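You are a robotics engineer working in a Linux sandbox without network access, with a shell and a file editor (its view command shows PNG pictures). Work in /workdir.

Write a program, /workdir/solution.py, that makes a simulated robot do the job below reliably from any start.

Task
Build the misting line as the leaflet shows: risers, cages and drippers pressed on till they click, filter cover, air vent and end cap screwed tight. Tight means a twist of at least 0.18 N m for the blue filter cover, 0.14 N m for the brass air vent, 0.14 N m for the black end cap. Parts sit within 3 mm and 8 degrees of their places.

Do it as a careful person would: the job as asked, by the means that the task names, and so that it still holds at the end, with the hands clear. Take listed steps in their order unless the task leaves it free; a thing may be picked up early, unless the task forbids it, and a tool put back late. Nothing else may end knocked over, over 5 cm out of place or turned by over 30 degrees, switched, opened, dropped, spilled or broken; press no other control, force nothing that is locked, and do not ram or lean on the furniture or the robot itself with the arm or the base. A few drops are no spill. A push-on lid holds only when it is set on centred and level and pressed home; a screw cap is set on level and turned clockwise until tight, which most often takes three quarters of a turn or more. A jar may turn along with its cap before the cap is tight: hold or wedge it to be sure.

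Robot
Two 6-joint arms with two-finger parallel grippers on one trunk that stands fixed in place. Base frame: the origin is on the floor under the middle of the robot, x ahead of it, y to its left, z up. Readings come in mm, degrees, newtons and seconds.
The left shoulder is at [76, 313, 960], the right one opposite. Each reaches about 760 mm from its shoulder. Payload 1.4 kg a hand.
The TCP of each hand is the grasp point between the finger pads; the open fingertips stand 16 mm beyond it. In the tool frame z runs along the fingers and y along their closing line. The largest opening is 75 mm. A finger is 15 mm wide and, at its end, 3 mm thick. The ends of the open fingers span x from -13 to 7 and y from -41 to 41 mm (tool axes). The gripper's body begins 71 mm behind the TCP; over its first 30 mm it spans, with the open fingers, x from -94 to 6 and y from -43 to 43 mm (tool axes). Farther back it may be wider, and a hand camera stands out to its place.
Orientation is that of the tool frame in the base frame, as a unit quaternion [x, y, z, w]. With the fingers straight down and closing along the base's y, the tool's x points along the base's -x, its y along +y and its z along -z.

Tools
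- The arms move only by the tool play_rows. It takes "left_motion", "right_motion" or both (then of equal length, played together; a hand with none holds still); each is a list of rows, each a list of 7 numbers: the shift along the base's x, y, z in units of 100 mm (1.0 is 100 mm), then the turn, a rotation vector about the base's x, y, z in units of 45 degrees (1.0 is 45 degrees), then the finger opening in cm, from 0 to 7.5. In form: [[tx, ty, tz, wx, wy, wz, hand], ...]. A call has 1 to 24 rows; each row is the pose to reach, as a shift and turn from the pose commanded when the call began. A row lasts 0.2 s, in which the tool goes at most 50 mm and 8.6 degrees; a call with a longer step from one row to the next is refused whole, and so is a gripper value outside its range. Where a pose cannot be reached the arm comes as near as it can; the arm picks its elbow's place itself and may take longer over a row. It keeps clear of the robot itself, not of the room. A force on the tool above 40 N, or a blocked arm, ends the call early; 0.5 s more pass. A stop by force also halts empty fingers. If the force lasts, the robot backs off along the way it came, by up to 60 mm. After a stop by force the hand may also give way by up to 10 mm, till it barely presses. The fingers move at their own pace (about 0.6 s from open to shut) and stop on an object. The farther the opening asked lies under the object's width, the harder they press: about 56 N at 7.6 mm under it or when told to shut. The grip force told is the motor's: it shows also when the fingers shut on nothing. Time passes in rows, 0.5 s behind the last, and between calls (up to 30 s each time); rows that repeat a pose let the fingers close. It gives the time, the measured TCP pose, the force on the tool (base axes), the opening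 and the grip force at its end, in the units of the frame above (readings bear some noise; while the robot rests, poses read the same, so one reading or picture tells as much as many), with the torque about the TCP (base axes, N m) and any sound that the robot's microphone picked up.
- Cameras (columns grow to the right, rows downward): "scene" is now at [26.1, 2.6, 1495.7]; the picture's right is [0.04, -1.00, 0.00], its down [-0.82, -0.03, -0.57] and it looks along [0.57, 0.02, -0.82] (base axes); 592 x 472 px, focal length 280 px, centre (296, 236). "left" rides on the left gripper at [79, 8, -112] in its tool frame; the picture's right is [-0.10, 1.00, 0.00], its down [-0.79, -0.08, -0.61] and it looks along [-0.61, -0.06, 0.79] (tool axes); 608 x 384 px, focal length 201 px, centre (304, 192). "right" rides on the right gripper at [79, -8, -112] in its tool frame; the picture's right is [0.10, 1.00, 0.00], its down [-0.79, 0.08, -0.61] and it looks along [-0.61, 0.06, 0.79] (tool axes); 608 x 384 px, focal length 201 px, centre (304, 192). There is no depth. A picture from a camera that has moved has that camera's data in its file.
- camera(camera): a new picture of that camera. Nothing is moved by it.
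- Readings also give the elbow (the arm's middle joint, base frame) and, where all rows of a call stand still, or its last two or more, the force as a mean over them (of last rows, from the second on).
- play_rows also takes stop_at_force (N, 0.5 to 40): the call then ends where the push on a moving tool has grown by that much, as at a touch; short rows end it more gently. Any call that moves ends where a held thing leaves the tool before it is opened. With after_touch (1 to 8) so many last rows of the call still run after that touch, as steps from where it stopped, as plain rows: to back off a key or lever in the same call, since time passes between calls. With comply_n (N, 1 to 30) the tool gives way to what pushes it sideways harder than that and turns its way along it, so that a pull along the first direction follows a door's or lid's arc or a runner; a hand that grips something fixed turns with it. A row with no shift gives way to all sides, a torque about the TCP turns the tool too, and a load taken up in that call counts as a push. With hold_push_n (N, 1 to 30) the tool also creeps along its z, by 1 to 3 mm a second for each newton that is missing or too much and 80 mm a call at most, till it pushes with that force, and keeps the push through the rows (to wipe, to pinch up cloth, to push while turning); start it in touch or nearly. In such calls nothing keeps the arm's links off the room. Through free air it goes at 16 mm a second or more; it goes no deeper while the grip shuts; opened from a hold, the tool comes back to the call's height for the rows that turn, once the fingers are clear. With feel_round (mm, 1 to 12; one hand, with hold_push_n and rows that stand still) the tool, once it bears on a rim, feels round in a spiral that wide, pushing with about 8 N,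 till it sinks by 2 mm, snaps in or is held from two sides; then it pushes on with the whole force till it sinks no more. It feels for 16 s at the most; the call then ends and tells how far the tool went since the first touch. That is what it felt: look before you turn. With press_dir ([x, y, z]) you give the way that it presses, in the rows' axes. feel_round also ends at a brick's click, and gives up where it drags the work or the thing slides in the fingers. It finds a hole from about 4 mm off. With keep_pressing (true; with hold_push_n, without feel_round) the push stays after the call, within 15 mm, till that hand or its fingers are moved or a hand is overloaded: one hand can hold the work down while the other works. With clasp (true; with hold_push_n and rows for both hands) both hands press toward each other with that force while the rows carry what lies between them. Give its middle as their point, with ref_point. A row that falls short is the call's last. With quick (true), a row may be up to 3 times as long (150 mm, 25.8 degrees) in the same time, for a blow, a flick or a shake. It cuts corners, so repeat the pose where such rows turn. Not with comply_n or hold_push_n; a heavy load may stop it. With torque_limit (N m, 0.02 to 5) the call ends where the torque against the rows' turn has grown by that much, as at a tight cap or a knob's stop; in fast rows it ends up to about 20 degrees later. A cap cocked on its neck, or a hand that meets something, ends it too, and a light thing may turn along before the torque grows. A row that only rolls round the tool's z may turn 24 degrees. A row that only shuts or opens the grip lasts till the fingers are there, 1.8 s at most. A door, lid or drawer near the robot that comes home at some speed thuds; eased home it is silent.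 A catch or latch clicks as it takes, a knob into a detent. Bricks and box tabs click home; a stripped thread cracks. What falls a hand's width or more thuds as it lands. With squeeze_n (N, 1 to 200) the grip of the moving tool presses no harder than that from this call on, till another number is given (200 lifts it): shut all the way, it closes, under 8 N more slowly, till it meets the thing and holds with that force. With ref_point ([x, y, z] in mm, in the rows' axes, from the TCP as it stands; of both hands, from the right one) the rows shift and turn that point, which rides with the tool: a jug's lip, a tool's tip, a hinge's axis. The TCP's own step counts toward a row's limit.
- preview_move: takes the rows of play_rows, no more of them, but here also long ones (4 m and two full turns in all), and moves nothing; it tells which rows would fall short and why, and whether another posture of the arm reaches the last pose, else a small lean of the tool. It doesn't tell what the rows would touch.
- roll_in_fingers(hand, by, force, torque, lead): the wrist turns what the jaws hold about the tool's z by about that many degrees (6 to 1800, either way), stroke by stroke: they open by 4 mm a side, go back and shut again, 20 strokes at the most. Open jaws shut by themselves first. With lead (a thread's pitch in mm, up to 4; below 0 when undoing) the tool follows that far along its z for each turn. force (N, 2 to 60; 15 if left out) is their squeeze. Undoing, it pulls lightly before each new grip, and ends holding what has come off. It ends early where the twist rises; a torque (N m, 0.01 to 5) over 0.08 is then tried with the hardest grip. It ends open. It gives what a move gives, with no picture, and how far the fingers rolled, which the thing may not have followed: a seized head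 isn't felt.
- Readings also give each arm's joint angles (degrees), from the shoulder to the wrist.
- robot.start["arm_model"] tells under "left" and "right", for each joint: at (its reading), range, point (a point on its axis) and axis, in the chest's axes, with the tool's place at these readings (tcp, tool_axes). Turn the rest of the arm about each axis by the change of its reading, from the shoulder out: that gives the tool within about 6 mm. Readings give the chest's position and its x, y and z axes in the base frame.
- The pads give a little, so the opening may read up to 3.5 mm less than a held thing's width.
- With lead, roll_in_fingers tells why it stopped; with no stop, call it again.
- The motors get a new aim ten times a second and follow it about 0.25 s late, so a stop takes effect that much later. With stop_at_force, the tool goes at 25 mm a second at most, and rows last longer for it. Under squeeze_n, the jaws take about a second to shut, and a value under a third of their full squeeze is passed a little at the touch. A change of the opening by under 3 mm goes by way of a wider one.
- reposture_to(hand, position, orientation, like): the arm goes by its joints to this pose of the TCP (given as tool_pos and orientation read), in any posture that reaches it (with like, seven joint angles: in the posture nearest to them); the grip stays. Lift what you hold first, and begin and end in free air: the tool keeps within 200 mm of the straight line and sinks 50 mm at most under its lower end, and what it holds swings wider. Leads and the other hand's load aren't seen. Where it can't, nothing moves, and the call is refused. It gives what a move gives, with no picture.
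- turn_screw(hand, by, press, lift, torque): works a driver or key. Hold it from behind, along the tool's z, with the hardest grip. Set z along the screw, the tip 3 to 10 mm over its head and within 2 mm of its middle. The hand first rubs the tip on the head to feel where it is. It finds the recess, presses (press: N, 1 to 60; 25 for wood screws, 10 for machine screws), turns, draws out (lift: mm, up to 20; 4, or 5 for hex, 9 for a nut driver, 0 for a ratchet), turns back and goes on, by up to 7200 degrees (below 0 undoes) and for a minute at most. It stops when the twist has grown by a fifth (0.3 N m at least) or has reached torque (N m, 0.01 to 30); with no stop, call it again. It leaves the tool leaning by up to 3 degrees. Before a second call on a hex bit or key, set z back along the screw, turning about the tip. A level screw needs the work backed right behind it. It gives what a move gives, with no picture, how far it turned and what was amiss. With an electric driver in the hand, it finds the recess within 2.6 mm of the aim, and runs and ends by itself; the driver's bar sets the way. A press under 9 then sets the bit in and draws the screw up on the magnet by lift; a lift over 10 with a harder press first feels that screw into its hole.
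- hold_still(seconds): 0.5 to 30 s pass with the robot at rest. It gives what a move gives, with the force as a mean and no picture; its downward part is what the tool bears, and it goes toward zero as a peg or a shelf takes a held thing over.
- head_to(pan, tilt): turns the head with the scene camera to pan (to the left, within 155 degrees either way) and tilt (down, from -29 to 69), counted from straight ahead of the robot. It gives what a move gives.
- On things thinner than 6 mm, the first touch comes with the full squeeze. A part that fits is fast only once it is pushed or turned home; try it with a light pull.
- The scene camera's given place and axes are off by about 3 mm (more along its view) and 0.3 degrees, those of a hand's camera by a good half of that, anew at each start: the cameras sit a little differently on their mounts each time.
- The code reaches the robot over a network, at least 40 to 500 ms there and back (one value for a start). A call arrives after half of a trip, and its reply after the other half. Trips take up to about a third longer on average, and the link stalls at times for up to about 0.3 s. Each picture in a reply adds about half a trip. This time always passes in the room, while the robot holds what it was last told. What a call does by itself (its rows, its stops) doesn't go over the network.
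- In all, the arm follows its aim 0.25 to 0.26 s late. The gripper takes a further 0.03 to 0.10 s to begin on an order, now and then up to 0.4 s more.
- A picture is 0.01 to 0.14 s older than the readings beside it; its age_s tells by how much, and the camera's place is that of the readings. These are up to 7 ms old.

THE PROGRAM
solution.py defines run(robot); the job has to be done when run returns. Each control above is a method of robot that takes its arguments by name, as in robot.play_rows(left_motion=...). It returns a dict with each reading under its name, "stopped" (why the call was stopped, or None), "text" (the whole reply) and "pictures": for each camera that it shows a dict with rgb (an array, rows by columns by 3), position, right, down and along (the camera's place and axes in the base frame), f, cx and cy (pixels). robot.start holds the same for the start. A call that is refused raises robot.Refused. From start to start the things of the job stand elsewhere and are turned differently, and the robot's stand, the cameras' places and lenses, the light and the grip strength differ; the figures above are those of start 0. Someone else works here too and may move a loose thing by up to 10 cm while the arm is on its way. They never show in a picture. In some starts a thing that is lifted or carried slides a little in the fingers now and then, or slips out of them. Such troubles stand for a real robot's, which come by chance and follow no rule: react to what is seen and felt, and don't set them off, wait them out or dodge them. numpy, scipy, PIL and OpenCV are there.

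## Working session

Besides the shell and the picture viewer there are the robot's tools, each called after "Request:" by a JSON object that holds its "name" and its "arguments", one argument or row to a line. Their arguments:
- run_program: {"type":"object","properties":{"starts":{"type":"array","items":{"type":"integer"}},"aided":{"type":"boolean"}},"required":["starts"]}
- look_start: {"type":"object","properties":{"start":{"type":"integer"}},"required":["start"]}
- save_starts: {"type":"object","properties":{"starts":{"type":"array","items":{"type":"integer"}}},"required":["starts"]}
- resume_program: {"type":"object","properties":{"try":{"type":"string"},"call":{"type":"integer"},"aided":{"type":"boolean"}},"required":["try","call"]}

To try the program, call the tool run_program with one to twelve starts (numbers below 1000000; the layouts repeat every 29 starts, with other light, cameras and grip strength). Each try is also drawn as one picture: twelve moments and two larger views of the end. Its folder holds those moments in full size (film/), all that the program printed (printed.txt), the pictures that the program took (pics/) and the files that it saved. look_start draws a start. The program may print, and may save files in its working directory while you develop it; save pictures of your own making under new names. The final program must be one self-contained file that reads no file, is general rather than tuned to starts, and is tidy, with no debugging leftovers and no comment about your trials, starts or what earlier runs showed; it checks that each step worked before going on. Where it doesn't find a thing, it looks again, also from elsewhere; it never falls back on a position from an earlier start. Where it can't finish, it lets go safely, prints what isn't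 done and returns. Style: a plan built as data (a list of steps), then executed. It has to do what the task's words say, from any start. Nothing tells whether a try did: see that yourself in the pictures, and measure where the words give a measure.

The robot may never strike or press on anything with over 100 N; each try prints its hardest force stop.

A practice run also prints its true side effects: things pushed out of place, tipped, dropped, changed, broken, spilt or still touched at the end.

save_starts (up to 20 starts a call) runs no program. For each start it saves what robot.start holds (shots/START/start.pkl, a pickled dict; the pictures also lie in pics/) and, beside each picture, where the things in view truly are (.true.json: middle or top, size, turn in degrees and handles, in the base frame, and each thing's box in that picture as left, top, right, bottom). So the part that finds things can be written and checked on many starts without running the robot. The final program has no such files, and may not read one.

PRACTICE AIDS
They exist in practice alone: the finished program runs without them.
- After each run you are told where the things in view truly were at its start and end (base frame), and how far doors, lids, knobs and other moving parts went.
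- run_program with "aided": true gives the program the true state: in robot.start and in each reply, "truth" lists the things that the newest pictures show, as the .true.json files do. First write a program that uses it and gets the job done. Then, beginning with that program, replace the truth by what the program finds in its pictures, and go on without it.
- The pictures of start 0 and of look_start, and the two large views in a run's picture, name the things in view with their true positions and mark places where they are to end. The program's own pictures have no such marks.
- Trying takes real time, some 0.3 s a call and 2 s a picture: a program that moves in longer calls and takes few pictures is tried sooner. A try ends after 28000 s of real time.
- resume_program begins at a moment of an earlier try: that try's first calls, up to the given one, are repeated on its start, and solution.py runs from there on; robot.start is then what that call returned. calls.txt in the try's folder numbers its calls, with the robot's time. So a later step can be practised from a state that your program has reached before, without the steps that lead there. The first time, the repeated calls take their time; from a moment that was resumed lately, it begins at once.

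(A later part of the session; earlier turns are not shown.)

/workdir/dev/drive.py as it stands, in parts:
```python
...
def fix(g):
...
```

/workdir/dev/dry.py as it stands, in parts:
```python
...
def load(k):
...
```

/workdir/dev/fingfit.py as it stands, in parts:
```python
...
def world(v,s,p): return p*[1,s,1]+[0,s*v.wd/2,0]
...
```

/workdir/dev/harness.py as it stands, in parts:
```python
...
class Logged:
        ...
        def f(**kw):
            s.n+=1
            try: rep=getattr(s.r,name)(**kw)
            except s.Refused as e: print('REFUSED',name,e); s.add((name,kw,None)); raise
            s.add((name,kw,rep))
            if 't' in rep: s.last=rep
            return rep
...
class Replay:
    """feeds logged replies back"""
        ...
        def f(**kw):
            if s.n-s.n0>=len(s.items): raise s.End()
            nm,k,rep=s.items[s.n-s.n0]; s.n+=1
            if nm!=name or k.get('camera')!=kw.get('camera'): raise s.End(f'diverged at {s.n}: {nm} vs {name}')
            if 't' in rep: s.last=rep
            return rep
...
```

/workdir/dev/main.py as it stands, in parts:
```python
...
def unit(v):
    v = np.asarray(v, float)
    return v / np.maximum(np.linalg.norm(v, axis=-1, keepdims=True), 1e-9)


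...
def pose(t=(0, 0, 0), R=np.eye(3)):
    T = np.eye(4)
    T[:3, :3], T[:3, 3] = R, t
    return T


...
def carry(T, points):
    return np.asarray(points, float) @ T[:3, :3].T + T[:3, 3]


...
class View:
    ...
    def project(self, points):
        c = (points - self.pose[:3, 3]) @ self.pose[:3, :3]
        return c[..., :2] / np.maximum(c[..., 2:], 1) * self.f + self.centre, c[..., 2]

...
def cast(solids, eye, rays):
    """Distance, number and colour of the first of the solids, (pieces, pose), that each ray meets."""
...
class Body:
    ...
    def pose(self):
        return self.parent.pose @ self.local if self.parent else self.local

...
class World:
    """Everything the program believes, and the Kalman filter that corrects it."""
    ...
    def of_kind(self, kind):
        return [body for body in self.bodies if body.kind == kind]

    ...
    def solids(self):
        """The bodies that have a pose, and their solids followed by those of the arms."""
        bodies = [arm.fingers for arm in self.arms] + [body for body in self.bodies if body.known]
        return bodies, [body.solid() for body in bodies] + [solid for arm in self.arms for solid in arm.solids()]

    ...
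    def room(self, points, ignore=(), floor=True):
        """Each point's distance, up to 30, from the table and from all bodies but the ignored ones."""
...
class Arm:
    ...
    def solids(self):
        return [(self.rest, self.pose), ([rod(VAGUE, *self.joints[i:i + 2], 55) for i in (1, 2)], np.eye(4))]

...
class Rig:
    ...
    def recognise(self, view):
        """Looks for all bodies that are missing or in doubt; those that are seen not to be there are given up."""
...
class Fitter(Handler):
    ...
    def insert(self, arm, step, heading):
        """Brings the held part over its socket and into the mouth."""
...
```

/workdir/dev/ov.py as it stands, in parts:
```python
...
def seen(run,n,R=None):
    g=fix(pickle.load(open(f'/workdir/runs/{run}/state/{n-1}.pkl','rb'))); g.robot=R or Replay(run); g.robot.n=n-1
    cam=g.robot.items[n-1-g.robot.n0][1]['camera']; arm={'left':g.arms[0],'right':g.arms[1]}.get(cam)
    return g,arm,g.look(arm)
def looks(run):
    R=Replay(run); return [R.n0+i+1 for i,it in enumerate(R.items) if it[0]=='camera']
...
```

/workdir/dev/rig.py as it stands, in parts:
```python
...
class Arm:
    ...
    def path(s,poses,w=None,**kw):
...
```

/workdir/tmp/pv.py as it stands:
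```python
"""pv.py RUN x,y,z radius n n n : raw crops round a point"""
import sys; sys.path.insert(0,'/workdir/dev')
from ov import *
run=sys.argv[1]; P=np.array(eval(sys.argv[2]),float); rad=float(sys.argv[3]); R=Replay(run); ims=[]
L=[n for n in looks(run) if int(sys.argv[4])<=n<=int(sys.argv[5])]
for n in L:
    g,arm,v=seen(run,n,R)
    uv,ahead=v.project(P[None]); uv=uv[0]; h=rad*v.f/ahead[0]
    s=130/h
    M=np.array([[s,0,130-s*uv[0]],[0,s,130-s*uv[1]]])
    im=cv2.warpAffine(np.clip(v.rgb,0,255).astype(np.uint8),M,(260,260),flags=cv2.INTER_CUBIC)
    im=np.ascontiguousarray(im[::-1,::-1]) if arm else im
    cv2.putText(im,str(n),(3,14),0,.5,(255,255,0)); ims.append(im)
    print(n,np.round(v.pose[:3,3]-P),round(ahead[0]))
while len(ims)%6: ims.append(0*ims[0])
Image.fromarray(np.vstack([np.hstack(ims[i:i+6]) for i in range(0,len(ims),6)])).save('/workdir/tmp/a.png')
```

View /workdir/tmp/a.png

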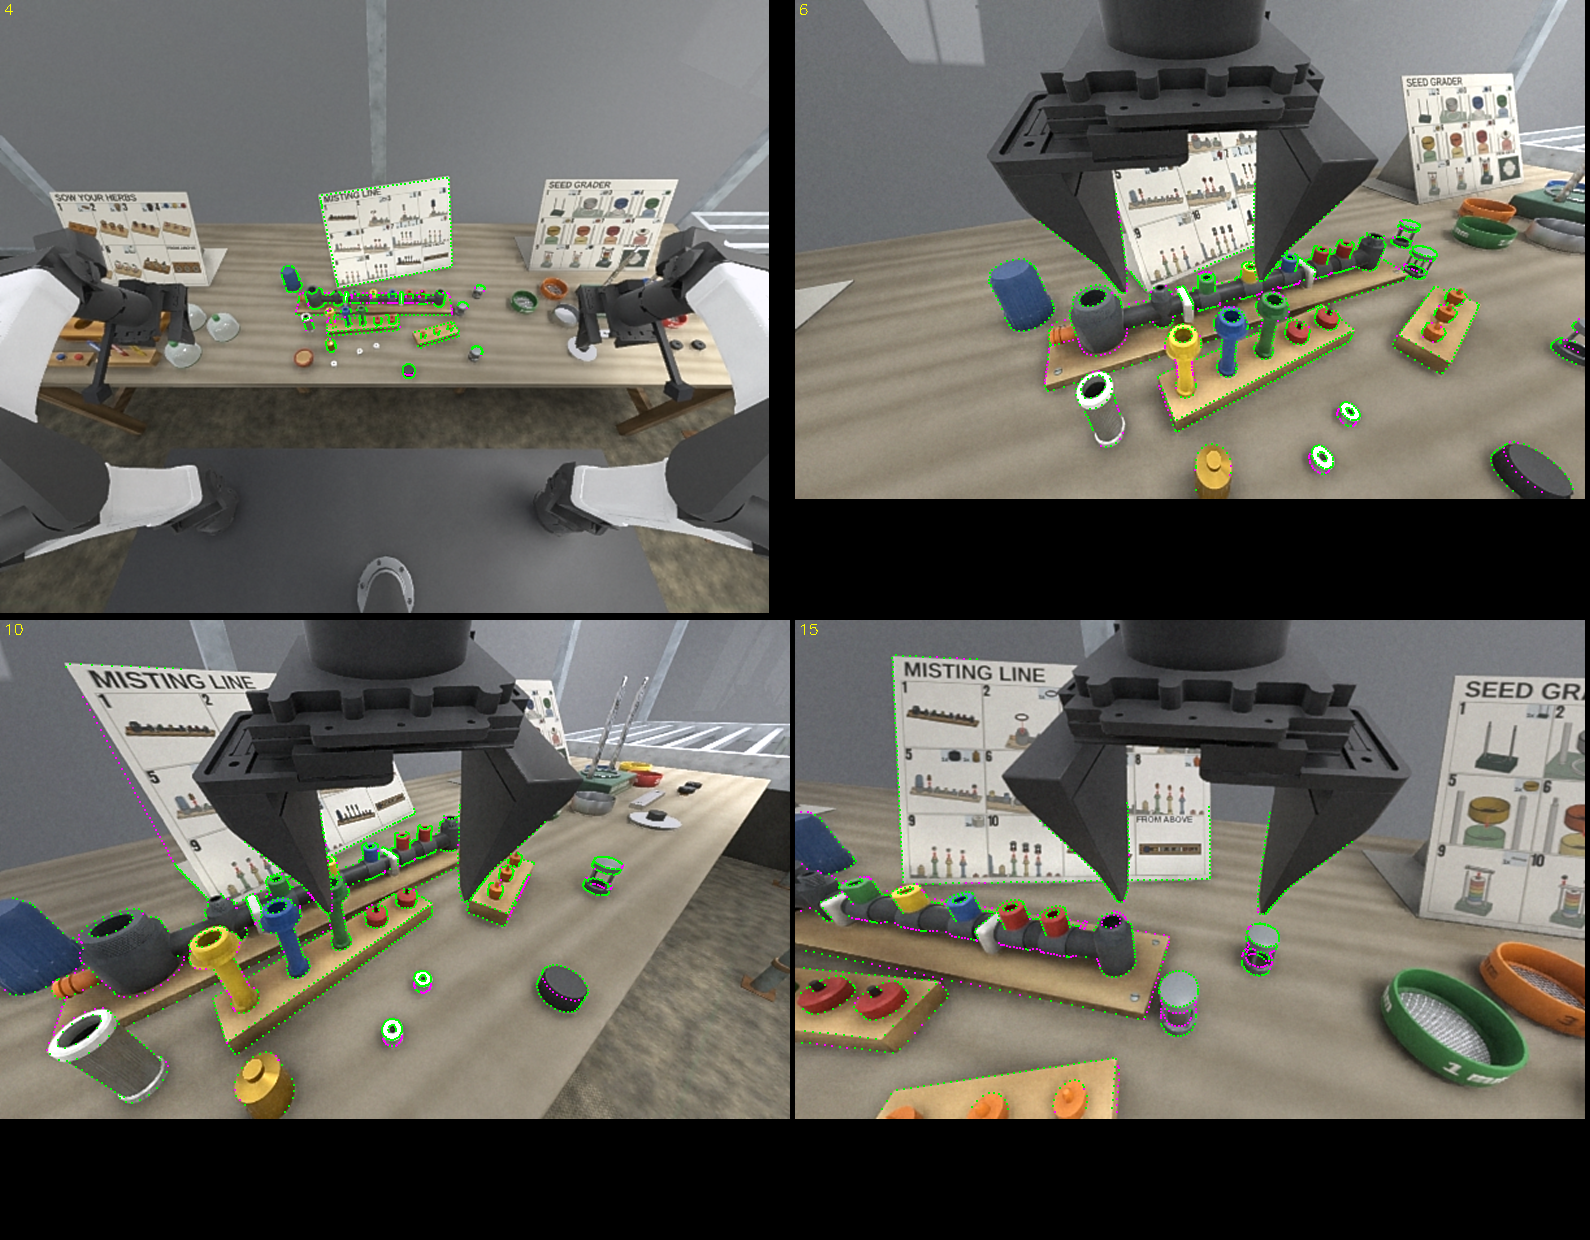

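```bash
cd /workdir/dev && cat > ../tmp/dbg.py <<'E'
import sys; sys.path.insert(0,'/workdir/dev')
from ov import *
import main
run=sys.argv[1]; R=Replay(run); kinds=sys.argv[2].split(',')
_t=World.trial; _p=World.proposals
def proposals(self,view,body):
    out=_p(self,view,body)
    if body.kind in kinds: print('  proposals',body.kind,[(round(float(s),2),np.round(T[:2,3])) for s,T in out])
    return out
def trial(self,view,body,doubt):
    s=_t(self,view,body,doubt)
    if body.kind in kinds: print('    trial',body.kind,np.round(body.pose[:3,3]),round(float(s),2))
    return s
World.trial=trial; World.proposals=proposals
for n in map(int,sys.argv[3:]):
    g,arm,v=seen(run,n,R); print('look',n,arm and arm.side,[(b.kind,b.score and round(b.score,2),b.misses) for b in g.world.bodies if b.kind in kinds]); g.recognise(v)
    print('  ->',[(b.kind,np.round(b.pose[:3,3]) if b.known else None,b.sure) for b in g.world.bodies if b.kind in kinds])
E
python3 ../tmp/dbg.py 048_start5023 "seal,seal stand" 4 6 8 10 13 15 17 20 22 26 28 30 32; python3 ../tmp/pv.py 048_start5023 420,232,755 70 4 32
```

```text
look 4 None [('seal stand', None, 0), ('seal', None, 0)]
  proposals seal stand [(0.5, array([429., 231.])), (0.5, array([666.,  30.])), (0.48, array([687.,  42.])), (0.43, array([480., 159.])), (0.4, array([672., -93.])), (0.36, array([ 672., -138.]))]
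    trial seal stand [429. 231. 740.] 0.0
    trial seal stand [666.  30. 740.] 0.0
    trial seal stand [687.  42. 740.] 0.0
    trial seal stand [480. 159. 740.] 0.0
    trial seal stand [672. -93. 740.] 0.0
    trial seal stand [ 670. -145.  740.] 0.83
  -> [('seal stand', array([ 670., -145.,  740.]), False), ('seal', array([ 670., -145.,  756.]), True)]
look 6 left [('seal stand', None, 0), ('seal', None, 0)]
  proposals seal stand [(0.53, array([486., 147.])), (0.48, array([702.,  -6.])), (0.46, array([ 693., -204.])), (0.45, array([ 699., -147.])), (0.19, array([702.,  66.])), (0.15, array([ 597., -207.]))]
    trial seal stand [498. 151. 740.] 0.04
    trial seal stand [698. -14. 740.] 0.06
    trial seal stand [ 679. -207.  740.] 0.27
    trial seal stand [ 669. -143.  740.] 0.76
    trial seal stand [710.  84. 740.] 0.31
    trial seal stand [ 614. -210.  740.] 0.38
  -> [('seal stand', array([ 670., -145.,  740.]), False), ('seal', array([ 670., -145.,  756.]), True)]
look 8 left [('seal stand', None, 0), ('seal', 0.23, 1)]
  proposals seal stand [(0.32, array([705., -39.])), (0.29, array([708., -57.])), (0.29, array([ 690., -246.])), (0.29, array([ 690., -195.])), (0.25, array([ 705., -237.])), (0.25, array([ 708., -189.]))]
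    trial seal stand [706. -32. 740.] 0.17
    trial seal stand [700. -65. 740.] 0.03
    trial seal stand [ 681. -239.  740.] 0.64
    trial seal stand [ 680. -185.  740.] 0.65
    trial seal stand [ 707. -236.  740.] 0.01
    trial seal stand [ 682. -189.  740.] 0.48
  -> [('seal stand', array([ 670., -145.,  740.]), False), ('seal', array([ 670., -145.,  756.]), True)]
look 10 left [('seal stand', None, 0), ('seal', None, 1)]
  proposals seal stand [(0.48, array([705.,  -6.])), (0.44, array([ 708., -201.])), (0.41, array([ 708., -147.])), (0.41, array([ 723., -135.])), (0.4, array([ 720., -186.])), (0.15, array([576., 231.]))]
    trial seal stand [703. -24. 740.] 0.32
    trial seal stand [ 700. -200.  740.] 0.54
    trial seal stand [ 699. -145.  740.] 0.53
    trial seal stand [ 716. -121.  740.] 0.15
    trial seal stand [ 717. -175.  740.] 0.17
    trial seal stand [577. 234. 740.] 0.16
  -> [('seal stand', array([ 670., -145.,  740.]), False), ('seal', array([ 670., -145.,  756.]), True)]
look 13 right [('seal stand', None, 0), ('seal', 0.04, 2)]
  proposals seal stand [(0.53, array([426., 237.])), (0.44, array([591., 324.])), (0.4, array([576., 306.])), (0.37, array([564., 267.])), (0.35, array([696., -54.])), (0.35, array([ 696., -105.]))]
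    trial seal stand [429. 228. 740.] 0.54
    trial seal stand [594. 305. 740.] 0.35
    trial seal stand [576. 306. 740.] 0.0
    trial seal stand [564. 267. 740.] 0.0
    trial seal stand [682. -29. 740.] 0.27
    trial seal stand [ 692. -125.  740.] 0.3
    trial seal [ 669. -145.  756.] 0.05
  proposals seal [(0.72, array([435., 249.])), (0.69, array([420., 267.])), (0.36, array([387., 255.])), (0.35, array([387., 231.])), (0.35, array([588., 297.])), (0.35, array([591., 333.]))]
    trial seal [431. 258. 740.] 0.49
    trial seal [430. 258. 740.] 0.48
    trial seal [425. 257. 740.] 0.34
    trial seal [399. 217. 740.] 0.14
    trial seal [588. 297. 740.] 0.0
    trial seal [591. 333. 740.] 0.0
  -> [('seal stand', array([ 670., -145.,  740.]), False), ('seal', None, False)]
look 15 right [('seal stand', None, 0), ('seal', None, 0)]
    trial seal [ 668. -146.  755.] 0.01
  proposals seal [(0.45, array([ 561., -138.])), (0.42, array([714., 171.])), (0.37, array([708., 120.])), (0.32, array([693., -51.])), (0.31, array([ 549., -102.])), (0.3, array([714., -45.]))]
    trial seal [ 569. -138.  740.] 0.05
    trial seal [731. 156. 740.] 0.21
    trial seal [708. 122. 740.] 0.12
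    trial seal [673. -69. 740.] 0.23
    trial seal [ 561. -105.  740.] 0.03
    trial seal [707. -40. 740.] 0.09
  -> [('seal stand', array([ 670., -145.,  740.]), False), ('seal', None, False)]
look 17 right [('seal stand', None, 0), ('seal', None, 0)]
    trial seal [ 669. -144.  756.] 0.01
  proposals seal [(0.72, array([429., 270.])), (0.72, array([474., 246.])), (0.71, array([456., 237.])), (0.57, array([765., -75.])), (0.43, array([ 729., -135.])), (0.4, array([516., 195.]))]
    trial seal [433. 256. 740.] 0.42
    trial seal [484. 242. 740.] 0.08
    trial seal [433. 256. 740.] 0.43
    trial seal [765. -75. 740.] 0.07
    trial seal [ 722. -127.  740.] 0.1
    trial seal [516. 196. 740.] 0.04
  -> [('seal stand', array([ 670., -145.,  740.]), False), ('seal', None, False)]
look 20 None [('seal stand', None, 0), ('seal', None, 0)]
    trial seal [ 670. -145.  756.] 0.0
  proposals seal [(0.69, array([405., 210.])), (0.67, array([393., 246.])), (0.67, array([411., 255.])), (0.66, array([435., 228.])), (0.41, array([453., 171.])), (0.38, array([435., 162.]))]
    trial seal [430. 227. 740.] 0.47
    trial seal [391. 253. 740.] 0.18
    trial seal [429. 230. 740.] 0.43
    trial seal [432. 228. 740.] 0.51
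    trial seal [447. 164. 740.] 0.18
    trial seal [438. 181. 740.] 0.24
  -> [('seal stand', array([ 670., -145.,  740.]), False), ('seal', array([432., 228., 740.]), False)]
look 22 left [('seal stand', None, 0), ('seal', 0.17, 1)]
    trial seal [ 670. -145.  756.] 0.0
  proposals seal [(0.74, array([453., 228.])), (0.71, array([453., 171.])), (0.67, array([423., 201.])), (0.47, array([771., 225.])), (0.38, array([483., 126.])), (0.31, array([693.,  75.]))]
    trial seal [457. 220. 740.] 0.4
    trial seal [457. 169. 740.] 0.06
    trial seal [447. 215. 740.] 0.19
    trial seal [771. 225. 740.] 0.0
    trial seal [486. 123. 740.] 0.06
    trial seal [693.  75. 740.] 0.0
  -> [('seal stand', array([ 670., -145.,  740.]), False), ('seal', None, False)]
look 26 None [('seal stand', None, 0), ('seal', None, 0)]
    trial seal [ 670. -145.  756.] 0.0
  proposals seal [(0.68, array([426., 261.])), (0.66, array([468., 267.])), (0.45, array([675., 285.])), (0.42, array([489., 189.])), (0.39, array([510., 180.])), (0.35, array([351., 243.]))]
    trial seal [428. 258. 740.] 0.1
    trial seal [470. 268. 740.] 0.17
    trial seal [675. 285. 740.] 0.0
    trial seal [489. 189. 740.] 0.0
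    trial seal [510. 180. 740.] 0.0
    trial seal [351. 243. 740.] 0.0
  -> [('seal stand', array([ 670., -145.,  740.]), False), ('seal', None, False)]
look 28 None [('seal stand', None, 0), ('seal', None, 0)]
    trial seal [ 670. -145.  756.] 0.0
  proposals seal [(0.66, array([477., 231.])), (0.64, array([468., 264.])), (0.4, array([ 696., -117.])), (0.37, array([495., 177.])), (0.37, array([354., 234.])), (0.33, array([714.,  57.]))]
    trial seal [477. 231. 740.] 0.0
    trial seal [468. 264. 740.] 0.0
    trial seal [ 696. -117.  740.] 0.0
    trial seal [495. 177. 740.] 0.0
    trial seal [356. 234. 740.] 0.01
    trial seal [714.  57. 740.] 0.0
  -> [('seal stand', array([ 670., -145.,  740.]), False), ('seal', None, False)]
look 30 None [('seal stand', None, 0), ('seal', None, 0)]
    trial seal [ 670. -145.  756.] 0.0
  proposals seal []
  -> [('seal stand', array([ 670., -145.,  740.]), False), ('seal', None, False)]
look 32 left [('seal stand', None, 0), ('seal', None, 0)]
    trial seal [ 666. -147.  756.] 0.64
  -> [('seal stand', array([ 670., -145.,  740.]), False), ('seal', array([ 666., -147.,  756.]), True)]
4 [-391. -232.  744.] 827
6 [-15. -37. 245.] 133
8 [ -8.  67. 207.] 120
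10 [ -54. -107.  207.] 97
13 [  -0. -398.  239.] 283
15 [  61. -497.  207.] 123
17 [ -46. -307.  200.] 301
20 [-384. -233.  743.] 823
22 [-112.   27.   92.] 141
26 [-384. -233.  743.] 823
28 [-390. -223.  739.] 846
30 [-382. -243.  749.] 789
32 [ 11. -42. 207.] 90
```

View /workdir/tmp/a.png

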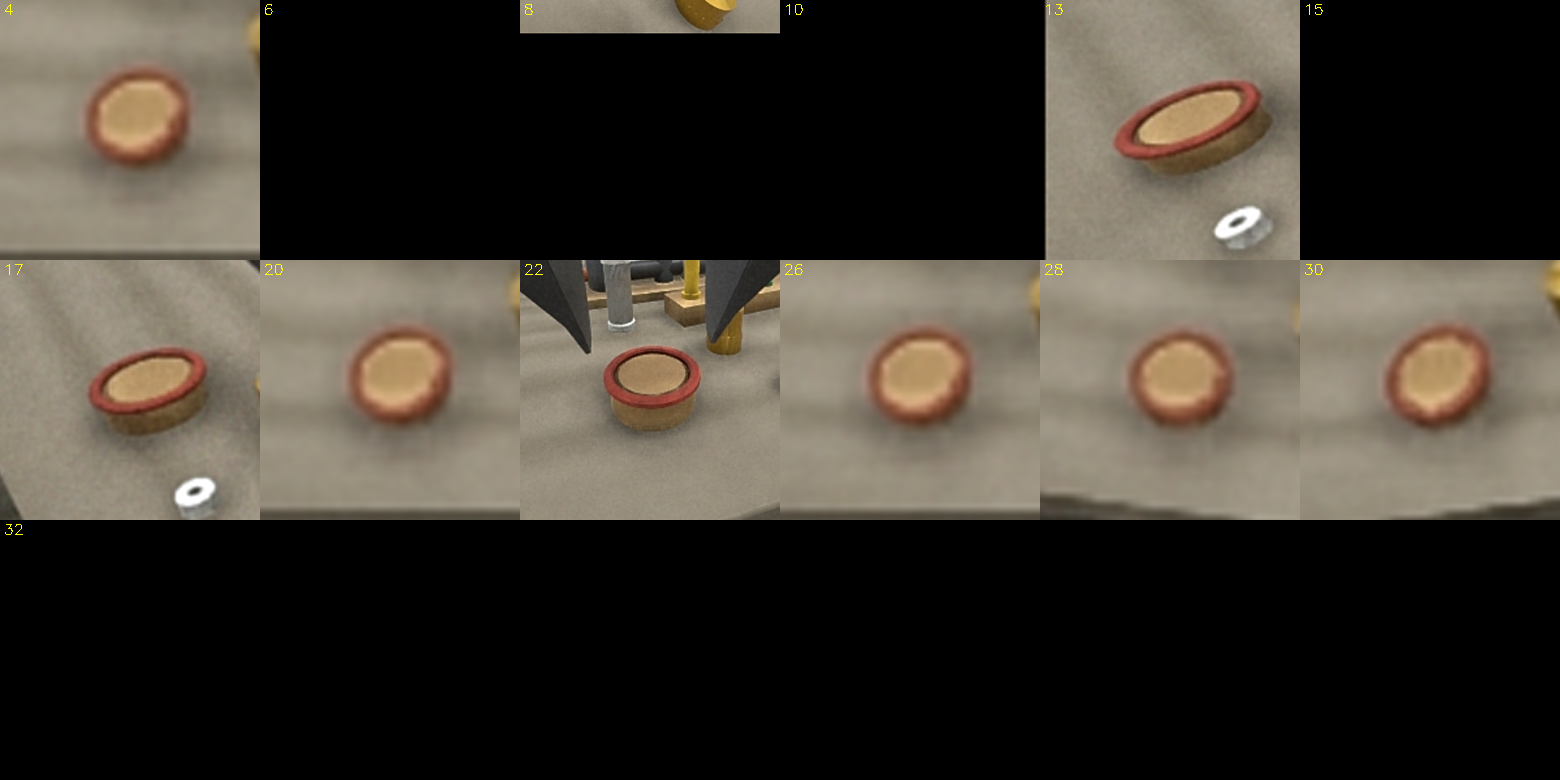

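```bash
cd /workdir && grep -H -E "slipped out|left the tool" runs/0{38,39,43,45,47,48}*/log.txt runs/044*/printed.txt 2>/dev/null | cut -c1-150; echo; for f in runs/04[578]*/log.txt; do awk -v f=$f '/^## /{step=$2} step=="vent" && /grip width/ {printf "%s ", $3} step=="vent" && /slipped/ {printf "SLIP "} step=="vent" && / held part/ && !h {printf "%s ", $0; h=1} step=="vent" && / rest off/ {printf "rest%s,%s,%s ",$3,$4,$5} END{print f}' $f | sed 's/  */ /g; s/held part=//; s/runs.//; s/.log.txt//' | cut -c1-200; done; grep -h "survey missing" runs/04[578]*/log.txt | sort | uniq -c
```

```text
runs/039_start2032/log.txt:  [817] trouble step=green spinner what=the left arm was stopped: stopped in row 1 (left hand): the held thing left the too
runs/039_start2053/log.txt:  [775] trouble step=green spinner what=the left arm was stopped: stopped in row 2 (left hand): the held thing left the too
runs/045_start3018/log.txt:  [367] trouble step=vent what=the vent has slipped out
runs/045_start3018/log.txt:  [394] trouble step=vent what=the vent has slipped out
runs/047_start4004/log.txt:  [914] trouble step=green cage what=the left arm was stopped: stopped in row 2 (left hand): the held thing left the tool; 
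runs/048_start5025/log.txt:  [359] trouble step=vent what=the vent has slipped out
runs/048_start5029/log.txt:  [389] trouble step=vent what=the vent has slipped out
runs/044_start3043/printed.txt:blue spinner: the right arm was stopped: stopped in row 9 (right hand): the held thing left the tool; the commanded pos

restoff=[0.53,-0.03,-0.08] width=23.80 [364] vent:0.67 width=23.80 shift=[-0.4 -0.1 -0.14 -0.06 0.05 0.05] 045_start3017
restoff=[-0.16,-0.33,-0.47] width=23.40 SLIP restoff=[-0.11,0.5,-0.12] width=23.40 SLIP restoff=[-0.24,-0.3,-0.22] width=23.50 [424] vent:0.79 width=23.50 shift=[0.14 -0.16 -0.2 -0.03 0.11 0.02] 045_s
restoff=[0.7,-0.28,1.0] width=23.20 [425] vent:0.64 width=23.20 shift=[-0.55 -0.01 0.66 -0.06 -1.0 0.05] 045_start3020
restoff=[0.53,0.29,-0.69] width=23.30 [379] vent:0.74 width=23.30 shift=[-0.18 -0.02 0.26 -0.06 -0.22 0.05] 045_start3021
restoff=[0.12,0.33,-0.78] width=23.80 [399] vent:0.60 width=23.80 shift=[-0.27 0.85 0.05 -0.75 -0.62 1.1] 045_start3022
restoff=[0.66,0,-0.84] width=23.20 [370] vent:0.66 width=23.20 shift=[-0.24 0.31 0.54 -0.16 -1.1 0.22] 045_start3023
restoff=[0.64,-0.23,0.09] width=23.80 [342] vent:0.80 width=23.80 shift=[0.59 -0.17 -0.08 0.24 -0.03 -0.2] 045_start3024
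restoff=[-0.73,0.11,-0.01] width=23.50 [371] vent:0.63 width=23.50 shift=[-0.35 -0.56 0.51 0.6 -1.5 -0.87] 045_start3026
restoff=[0.5,-0.06,-0.27] width=23.20 [404] vent:0.65 width=23.20 shift=[0.17 0.03 -0.13 -0.19 0.31 0.15] 045_start3027
restoff=[-0.54,-0.46,-0.17] width=23.40 [566] vent:0.78 width=23.40 shift=[0.45 -0.01 -0.03 -0.12 -0.05 0.1] 045_start3029
restoff=[-0.05,-0.2,-0.45] width=23.50 [372] vent:0.82 width=23.50 shift=[-0.13 0.04 -0.38 -0.17 0.51 0.14] 045_start3030
restoff=[-0.83,0.46,-0.81] width=23.40 [408] vent:0.59 width=23.40 shift=[-0.15 -0.35 0.17 0.33 -1.2 -0.47] 045_start3034
restoff=[0.47,0.17,-0.1] width=23.40 [383] vent:0.71 width=23.40 shift=[-0.03 0.17 -0.16 -0.35 0.19 0.29] 047_start4004
restoff=[0.56,0.12,-0.81] width=23.20 [378] vent:0.66 width=23.20 shift=[-0.17 -0.1 0.09 0.13 -0.45 -0.11] 047_start4006
restoff=[-0.03,-0.05,-0.66] width=23.50 [451] vent:0.72 width=23.50 shift=[-0.42 0.03 0.03 -0.09 -0.49 0.07] 047_start4011
restoff=[0.98,-0.3,0.48] width=23.20 [390] vent:0.78 width=23.20 shift=[0.02 0.01 -0.17 0.07 -0.23 -0.05] 047_start4013
restoff=[0.47,-0.27,-0.77] width=23.50 [451] vent:0.82 width=23.50 shift=[0.03 -0.07 -0.47 0.07 0.44 -0.06] 047_start4016
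restoff=[-0.77,-0.2,-0.48] width=23.50 [433] vent:0.59 width=23.50 shift=[-0.27 -0.87 -0.01 0.88 -0.85 -1.3] 047_start4018
restoff=[0.82,-0.44,1.1] width=23.60 [386] vent:0.69 width=23.60 shift=[0.24 -0.14 0.48 0.09 -1.4 -0.13] 047_start4019
restoff=[0.02,-0.45,-0.36] width=23.50 [387] vent:0.79 width=23.50 shift=[0.6 -0.17 -0.57 0.2 0.47 -0.17] 047_start4021
restoff=[-0.84,0.44,-0.63] width=23.40 [382] vent:0.82 width=23.40 shift=[0.14 -0.03 -0.23 0.04 -0.18 -0.04] 047_start4022
restoff=[-0.25,-0.19,-0.42] width=23.20 [370] vent:0.72 width=23.20 shift=[-0.1 -0.06 -0.13 0.17 -0.63 -0.14] 047_start4024
restoff=[0.15,0.09,-1.0] width=23.70 [336] vent:0.58 width=23.70 shift=[-0.7 -0.13 -0.28 0.1 -0.49 -0.15] 047_start4025
restoff=[-0.22,0.35,-0.18] width=23.60 [409] vent:0.64 width=23.60 shift=[-0.67 -0.17 0.09 0.18 -0.6 -0.16] 047_start4026
restoff=[-0.5,0.18,-0.28] width=23.70 [399] vent:0.73 width=23.70 shift=[-0.78 -0.13 -0.15 0.03 0.06 -0.02] 048_start5017
restoff=[0.83,0.1,0.84] width=23.50 [369] vent:0.74 width=23.50 shift=[1.5 -0.15 0.54 -0.05 0.05 0.04] 048_start5018
restoff=[-0.16,-0.74,-0.05] width=23.20 [379] vent:0.71 width=23.20 shift=[0.93 -0.16 0.1 -0.04 0.39 0.04] 048_start5020
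restoff=[-0.21,0.28,-0.59] width=23.30 [371] vent:0.78 width=23.30 shift=[-0.11 -0.23 -0 0.06 -0.25 -0.05] 048_start5022
restoff=[0.53,-0.22,1.1] width=23.70 [354] vent:0.52 width=23.70 shift=[-1.2 0.52 -0.14 -0.39 -0.03 0.56] 048_start5023
restoff=[0.07,0.85,0.15] width=23.20 [351] vent:0.59 width=23.20 shift=[-0.77 0.3 -0.24 -0.26 -0.11 0.37] 048_start5024
restoff=[-0.12,0.08,-0.07] width=23.60 SLIP restoff=[-0.3,0.6,0.06] width=23.50 [388] vent:0.77 width=23.50 shift=[-1.6 -0.14 0.11 -0.01 -0.55 0.01] 048_start5025
restoff=[-0.91,0.5,-0.37] width=23.40 [381] vent:0.69 width=23.40 shift=[-0.71 -0.53 0.39 0.58 -2.6 -0.83] 048_start5027
restoff=[-0.67,-0.4,1.2] width=23.60 SLIP restoff=[0.66,0.01,0.07] width=23.20 [421] vent:0.85 width=23.20 shift=[-0.28 -0.14 -0.12 0.14 -0.51 -0.19] 048_start5029
restoff=[-0.22,0.61,-0.89] width=23.60 [464] vent:0.68 width=23.60 shift=[-0.42 -0.18 0.08 0.12 -0.22 -0.11] 048_start5030
restoff=[0.08,0.28,-0.93] width=23.70 [355] vent:0.74 width=23.70 shift=[0.23 -0.14 -0.12 0.23 0.17 -0.2] 048_start5032
restoff=[0.95,-0.79,1.3] width=23.20 [374] vent:0.66 width=23.20 shift=[-0.31 0.14 0.72 -0.15 -1.1 0.21] 048_start5035
      1   [16] survey missing=[]
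      1   [17] survey missing=['cage']
      1   [17] survey missing=['seal']
     33   [17] survey missing=[]
```

```bash
cd /workdir && cat > tmp/q2.py <<'E'
import sys,glob; sys.path.insert(0,'/workdir/dev')
from drive import *
for d in sorted(glob.glob('/workdir/runs/04[578]*')):
    ns=sorted(int(f[:-4]) for f in os.listdir(d+'/state'))[1:8]
    row=[]
    for n in ns:
        g=pickle.load(open(f'{d}/state/{n}.pkl','rb')); b=g.world.of_kind('seal stand')[0]
        s=f'{b.pose[0,3]:.0f},{b.pose[1,3]:.0f}{"!"*b.sure}' if b.known else '-'
        row.append(s)
    print(d[-13:],' '.join(f'{s:9s}' for s in row))
E
python3 tmp/q2.py
```

```text
045_start3017 507,275   507,277!  507,277!  507,277!  507,277!  507,277!  506,277! 
045_start3018 455,272   454,273   454,273!  454,273!  454,274!  454,274!  454,273! 
045_start3020 -         -         500,269!  500,270!  499,271!  499,271!  498,270! 
045_start3021 464,281   464,281   464,281!  464,281!  464,281!  464,280!  464,280! 
045_start3022 418,236   418,236   418,236   418,236   417,236!  417,236!  417,236! 
045_start3023 417,251   417,251   417,251   417,251   417,251!  416,251!  416,251! 
045_start3024 398,235   398,235   398,235   398,235   397,237!  397,237!  397,237! 
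045_start3026 439,253   439,253   439,253!  440,254!  439,254!  439,254!  439,254! 
045_start3027 415,198   415,198   415,198   415,198   417,198!  417,199!  417,199! 
045_start3029 487,286   487,284!  487,284!  487,284!  488,284!  487,284!  487,284! 
045_start3030 468,275   468,273   469,273!  469,273!  469,273!  469,273!  469,273! 
045_start3034 527,280   527,279!  527,279!  527,279!  528,279!  528,278!  528,278! 
047_start4004 457,280   456,281   456,281!  456,281!  456,282!  456,282!  455,282! 
047_start4006 504,276   505,277!  505,277!  505,277!  505,277!  505,277!  505,277! 
047_start4011 513,266   514,267!  514,267!  514,267!  514,268!  514,268!  514,268! 
047_start4013 414,202   414,202   414,202   414,202   413,202!  413,202!  413,202! 
047_start4016 460,281   460,280!  460,280!  460,280!  460,280!  460,280!  460,280! 
047_start4018 -         546,249!  547,250!  547,250!  546,250!  547,250!  547,250! 
047_start4019 466,291   466,291   466,291!  466,291!  466,291!  466,291!  466,291! 
047_start4021 531,279   531,278!  531,278!  531,278!  531,278!  531,278!  531,278! 
047_start4022 472,258   473,257   473,258!  473,258!  473,258!  473,258!  472,258! 
047_start4024 507,274   507,274!  507,274!  507,274!  507,274!  507,274!  507,274! 
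047_start4025 -         -         -         -         417,191!  417,191!  417,191! 
047_start4026 510,252   510,253!  510,253!  510,252!  510,252!  509,252!  509,252! 
048_start5017 479,272   481,272!  480,271!  480,271!  480,271!  480,271!  480,271! 
048_start5018 509,275   510,275!  510,275!  510,275!  510,275!  510,275!  510,275! 
048_start5020 543,210   543,211!  544,211!  544,211!  543,211!  543,211!  543,211! 
048_start5022 462,288   462,288   463,288!  462,288!  462,288!  462,288!  462,288! 
048_start5023 670,-145  670,-145  670,-145  670,-145  670,-145  670,-145  670,-145 
048_start5024 419,249   419,249   419,249   419,249   420,250!  420,250!  419,250! 
048_start5025 397,243   397,243   397,243   689,-76!  689,-76!  689,-76   398,246! 
048_start5027 438,245   438,245   437,246   437,246   438,246!  437,246!  437,246! 
048_start5029 391,116   391,115!  392,115!  392,115!  392,117!  392,116!  392,116! 
048_start5030 491,282   493,281!  493,280!  493,280!  492,280!  493,280!  493,280! 
048_start5032 494,246   494,247!  495,247!  494,247!  494,247!  493,247!  493,247! 
048_start5035 520,273   521,273!  521,273!  521,273!  521,273!  522,272!  522,272! 
```

```bash
cd /workdir/dev && cat > ../tmp/cand.py <<'E'
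import sys,glob; sys.path.insert(0,'/workdir/dev')
from ov import *
rows=[]
runs=[d.split('/')[-1] for d in sorted(glob.glob('/workdir/runs/04[78]*'))][int(sys.argv[1])::2]
for run in runs:
    R=Replay(run); L=[n for n in looks(run) if n<=17]
    end=fix(pickle.load(open(f'/workdir/runs/{run}/state/17.pkl','rb'))) if os.path.exists(f'/workdir/runs/{run}/state/17.pkl') else None
    if end is None: continue
    truth={}
    for b in end.world.bodies:
        if b.known and not b.parent: truth.setdefault(b.kind,[]).append(b.pose[:2,3])
    if run.endswith('5023'): truth['seal stand']=[np.array([420,232.])]
    for n in L:
        g,arm,v=seen(run,n,R); w=g.world
        if not arm: g.recognise(v)
        st=w.of_kind('seal stand')[0]
        if st.known and np.linalg.norm(st.pose[:2,3]-truth['seal stand'][0])>15: st.local=None
        seal=w.of_kind('seal')[0]; seal.put(*seal.home,IN_HOLE)
        for kind in ('seal stand','cover','vent','screen','cage','end cap','spinner'):
            group=w.of_kind(kind); before=[(b.parent,b.local) for b in group]; body=group[0]
            for b in group: b.local=None
            eye=v.pose[:3,3]; solids=w.solids()[1]
            corners=body.corners(np.eye(4)); middle=(corners.min(0)+corners.max(0))/2; inside=middle+(corners[::3]-middle)*0.7
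            for colour,T in w.proposals(v,body):
                body.local=T; score=w.trial(v,body,STANDING*1.7); T=body.local; body.local=None
                P=carry(T,inside); d=np.linalg.norm(P-eye,axis=1)
                vis=np.mean(cast(solids,eye,unit(P-eye))[0]>d)
                uv,ah=v.project(P); inpic=np.mean((uv>0).all(1)&(uv<v.corner).all(1))
                off=min(np.linalg.norm(T[:2,3]-t) for t in truth.get(kind,[np.zeros(2)]))
                rows.append((run,n,bool(arm),kind,float(colour),float(score),vis,inpic,float(w.room(P,floor=False).min()),off,T[0,3],T[1,3]))
            for b,(p,l) in zip(group,before): b.parent,b.local=p,l
    pickle.dump(rows,open(f'/workdir/tmp/cand{sys.argv[1]}.pkl','wb'))
E
(timeout 570 python3 ../tmp/cand.py 0 > /tmp/o0 2>&1 & timeout 570 python3 ../tmp/cand.py 1 > /tmp/o1 2>&1; wait); cat /tmp/o0 /tmp/o1 | tail
```

```text
(no output)
```

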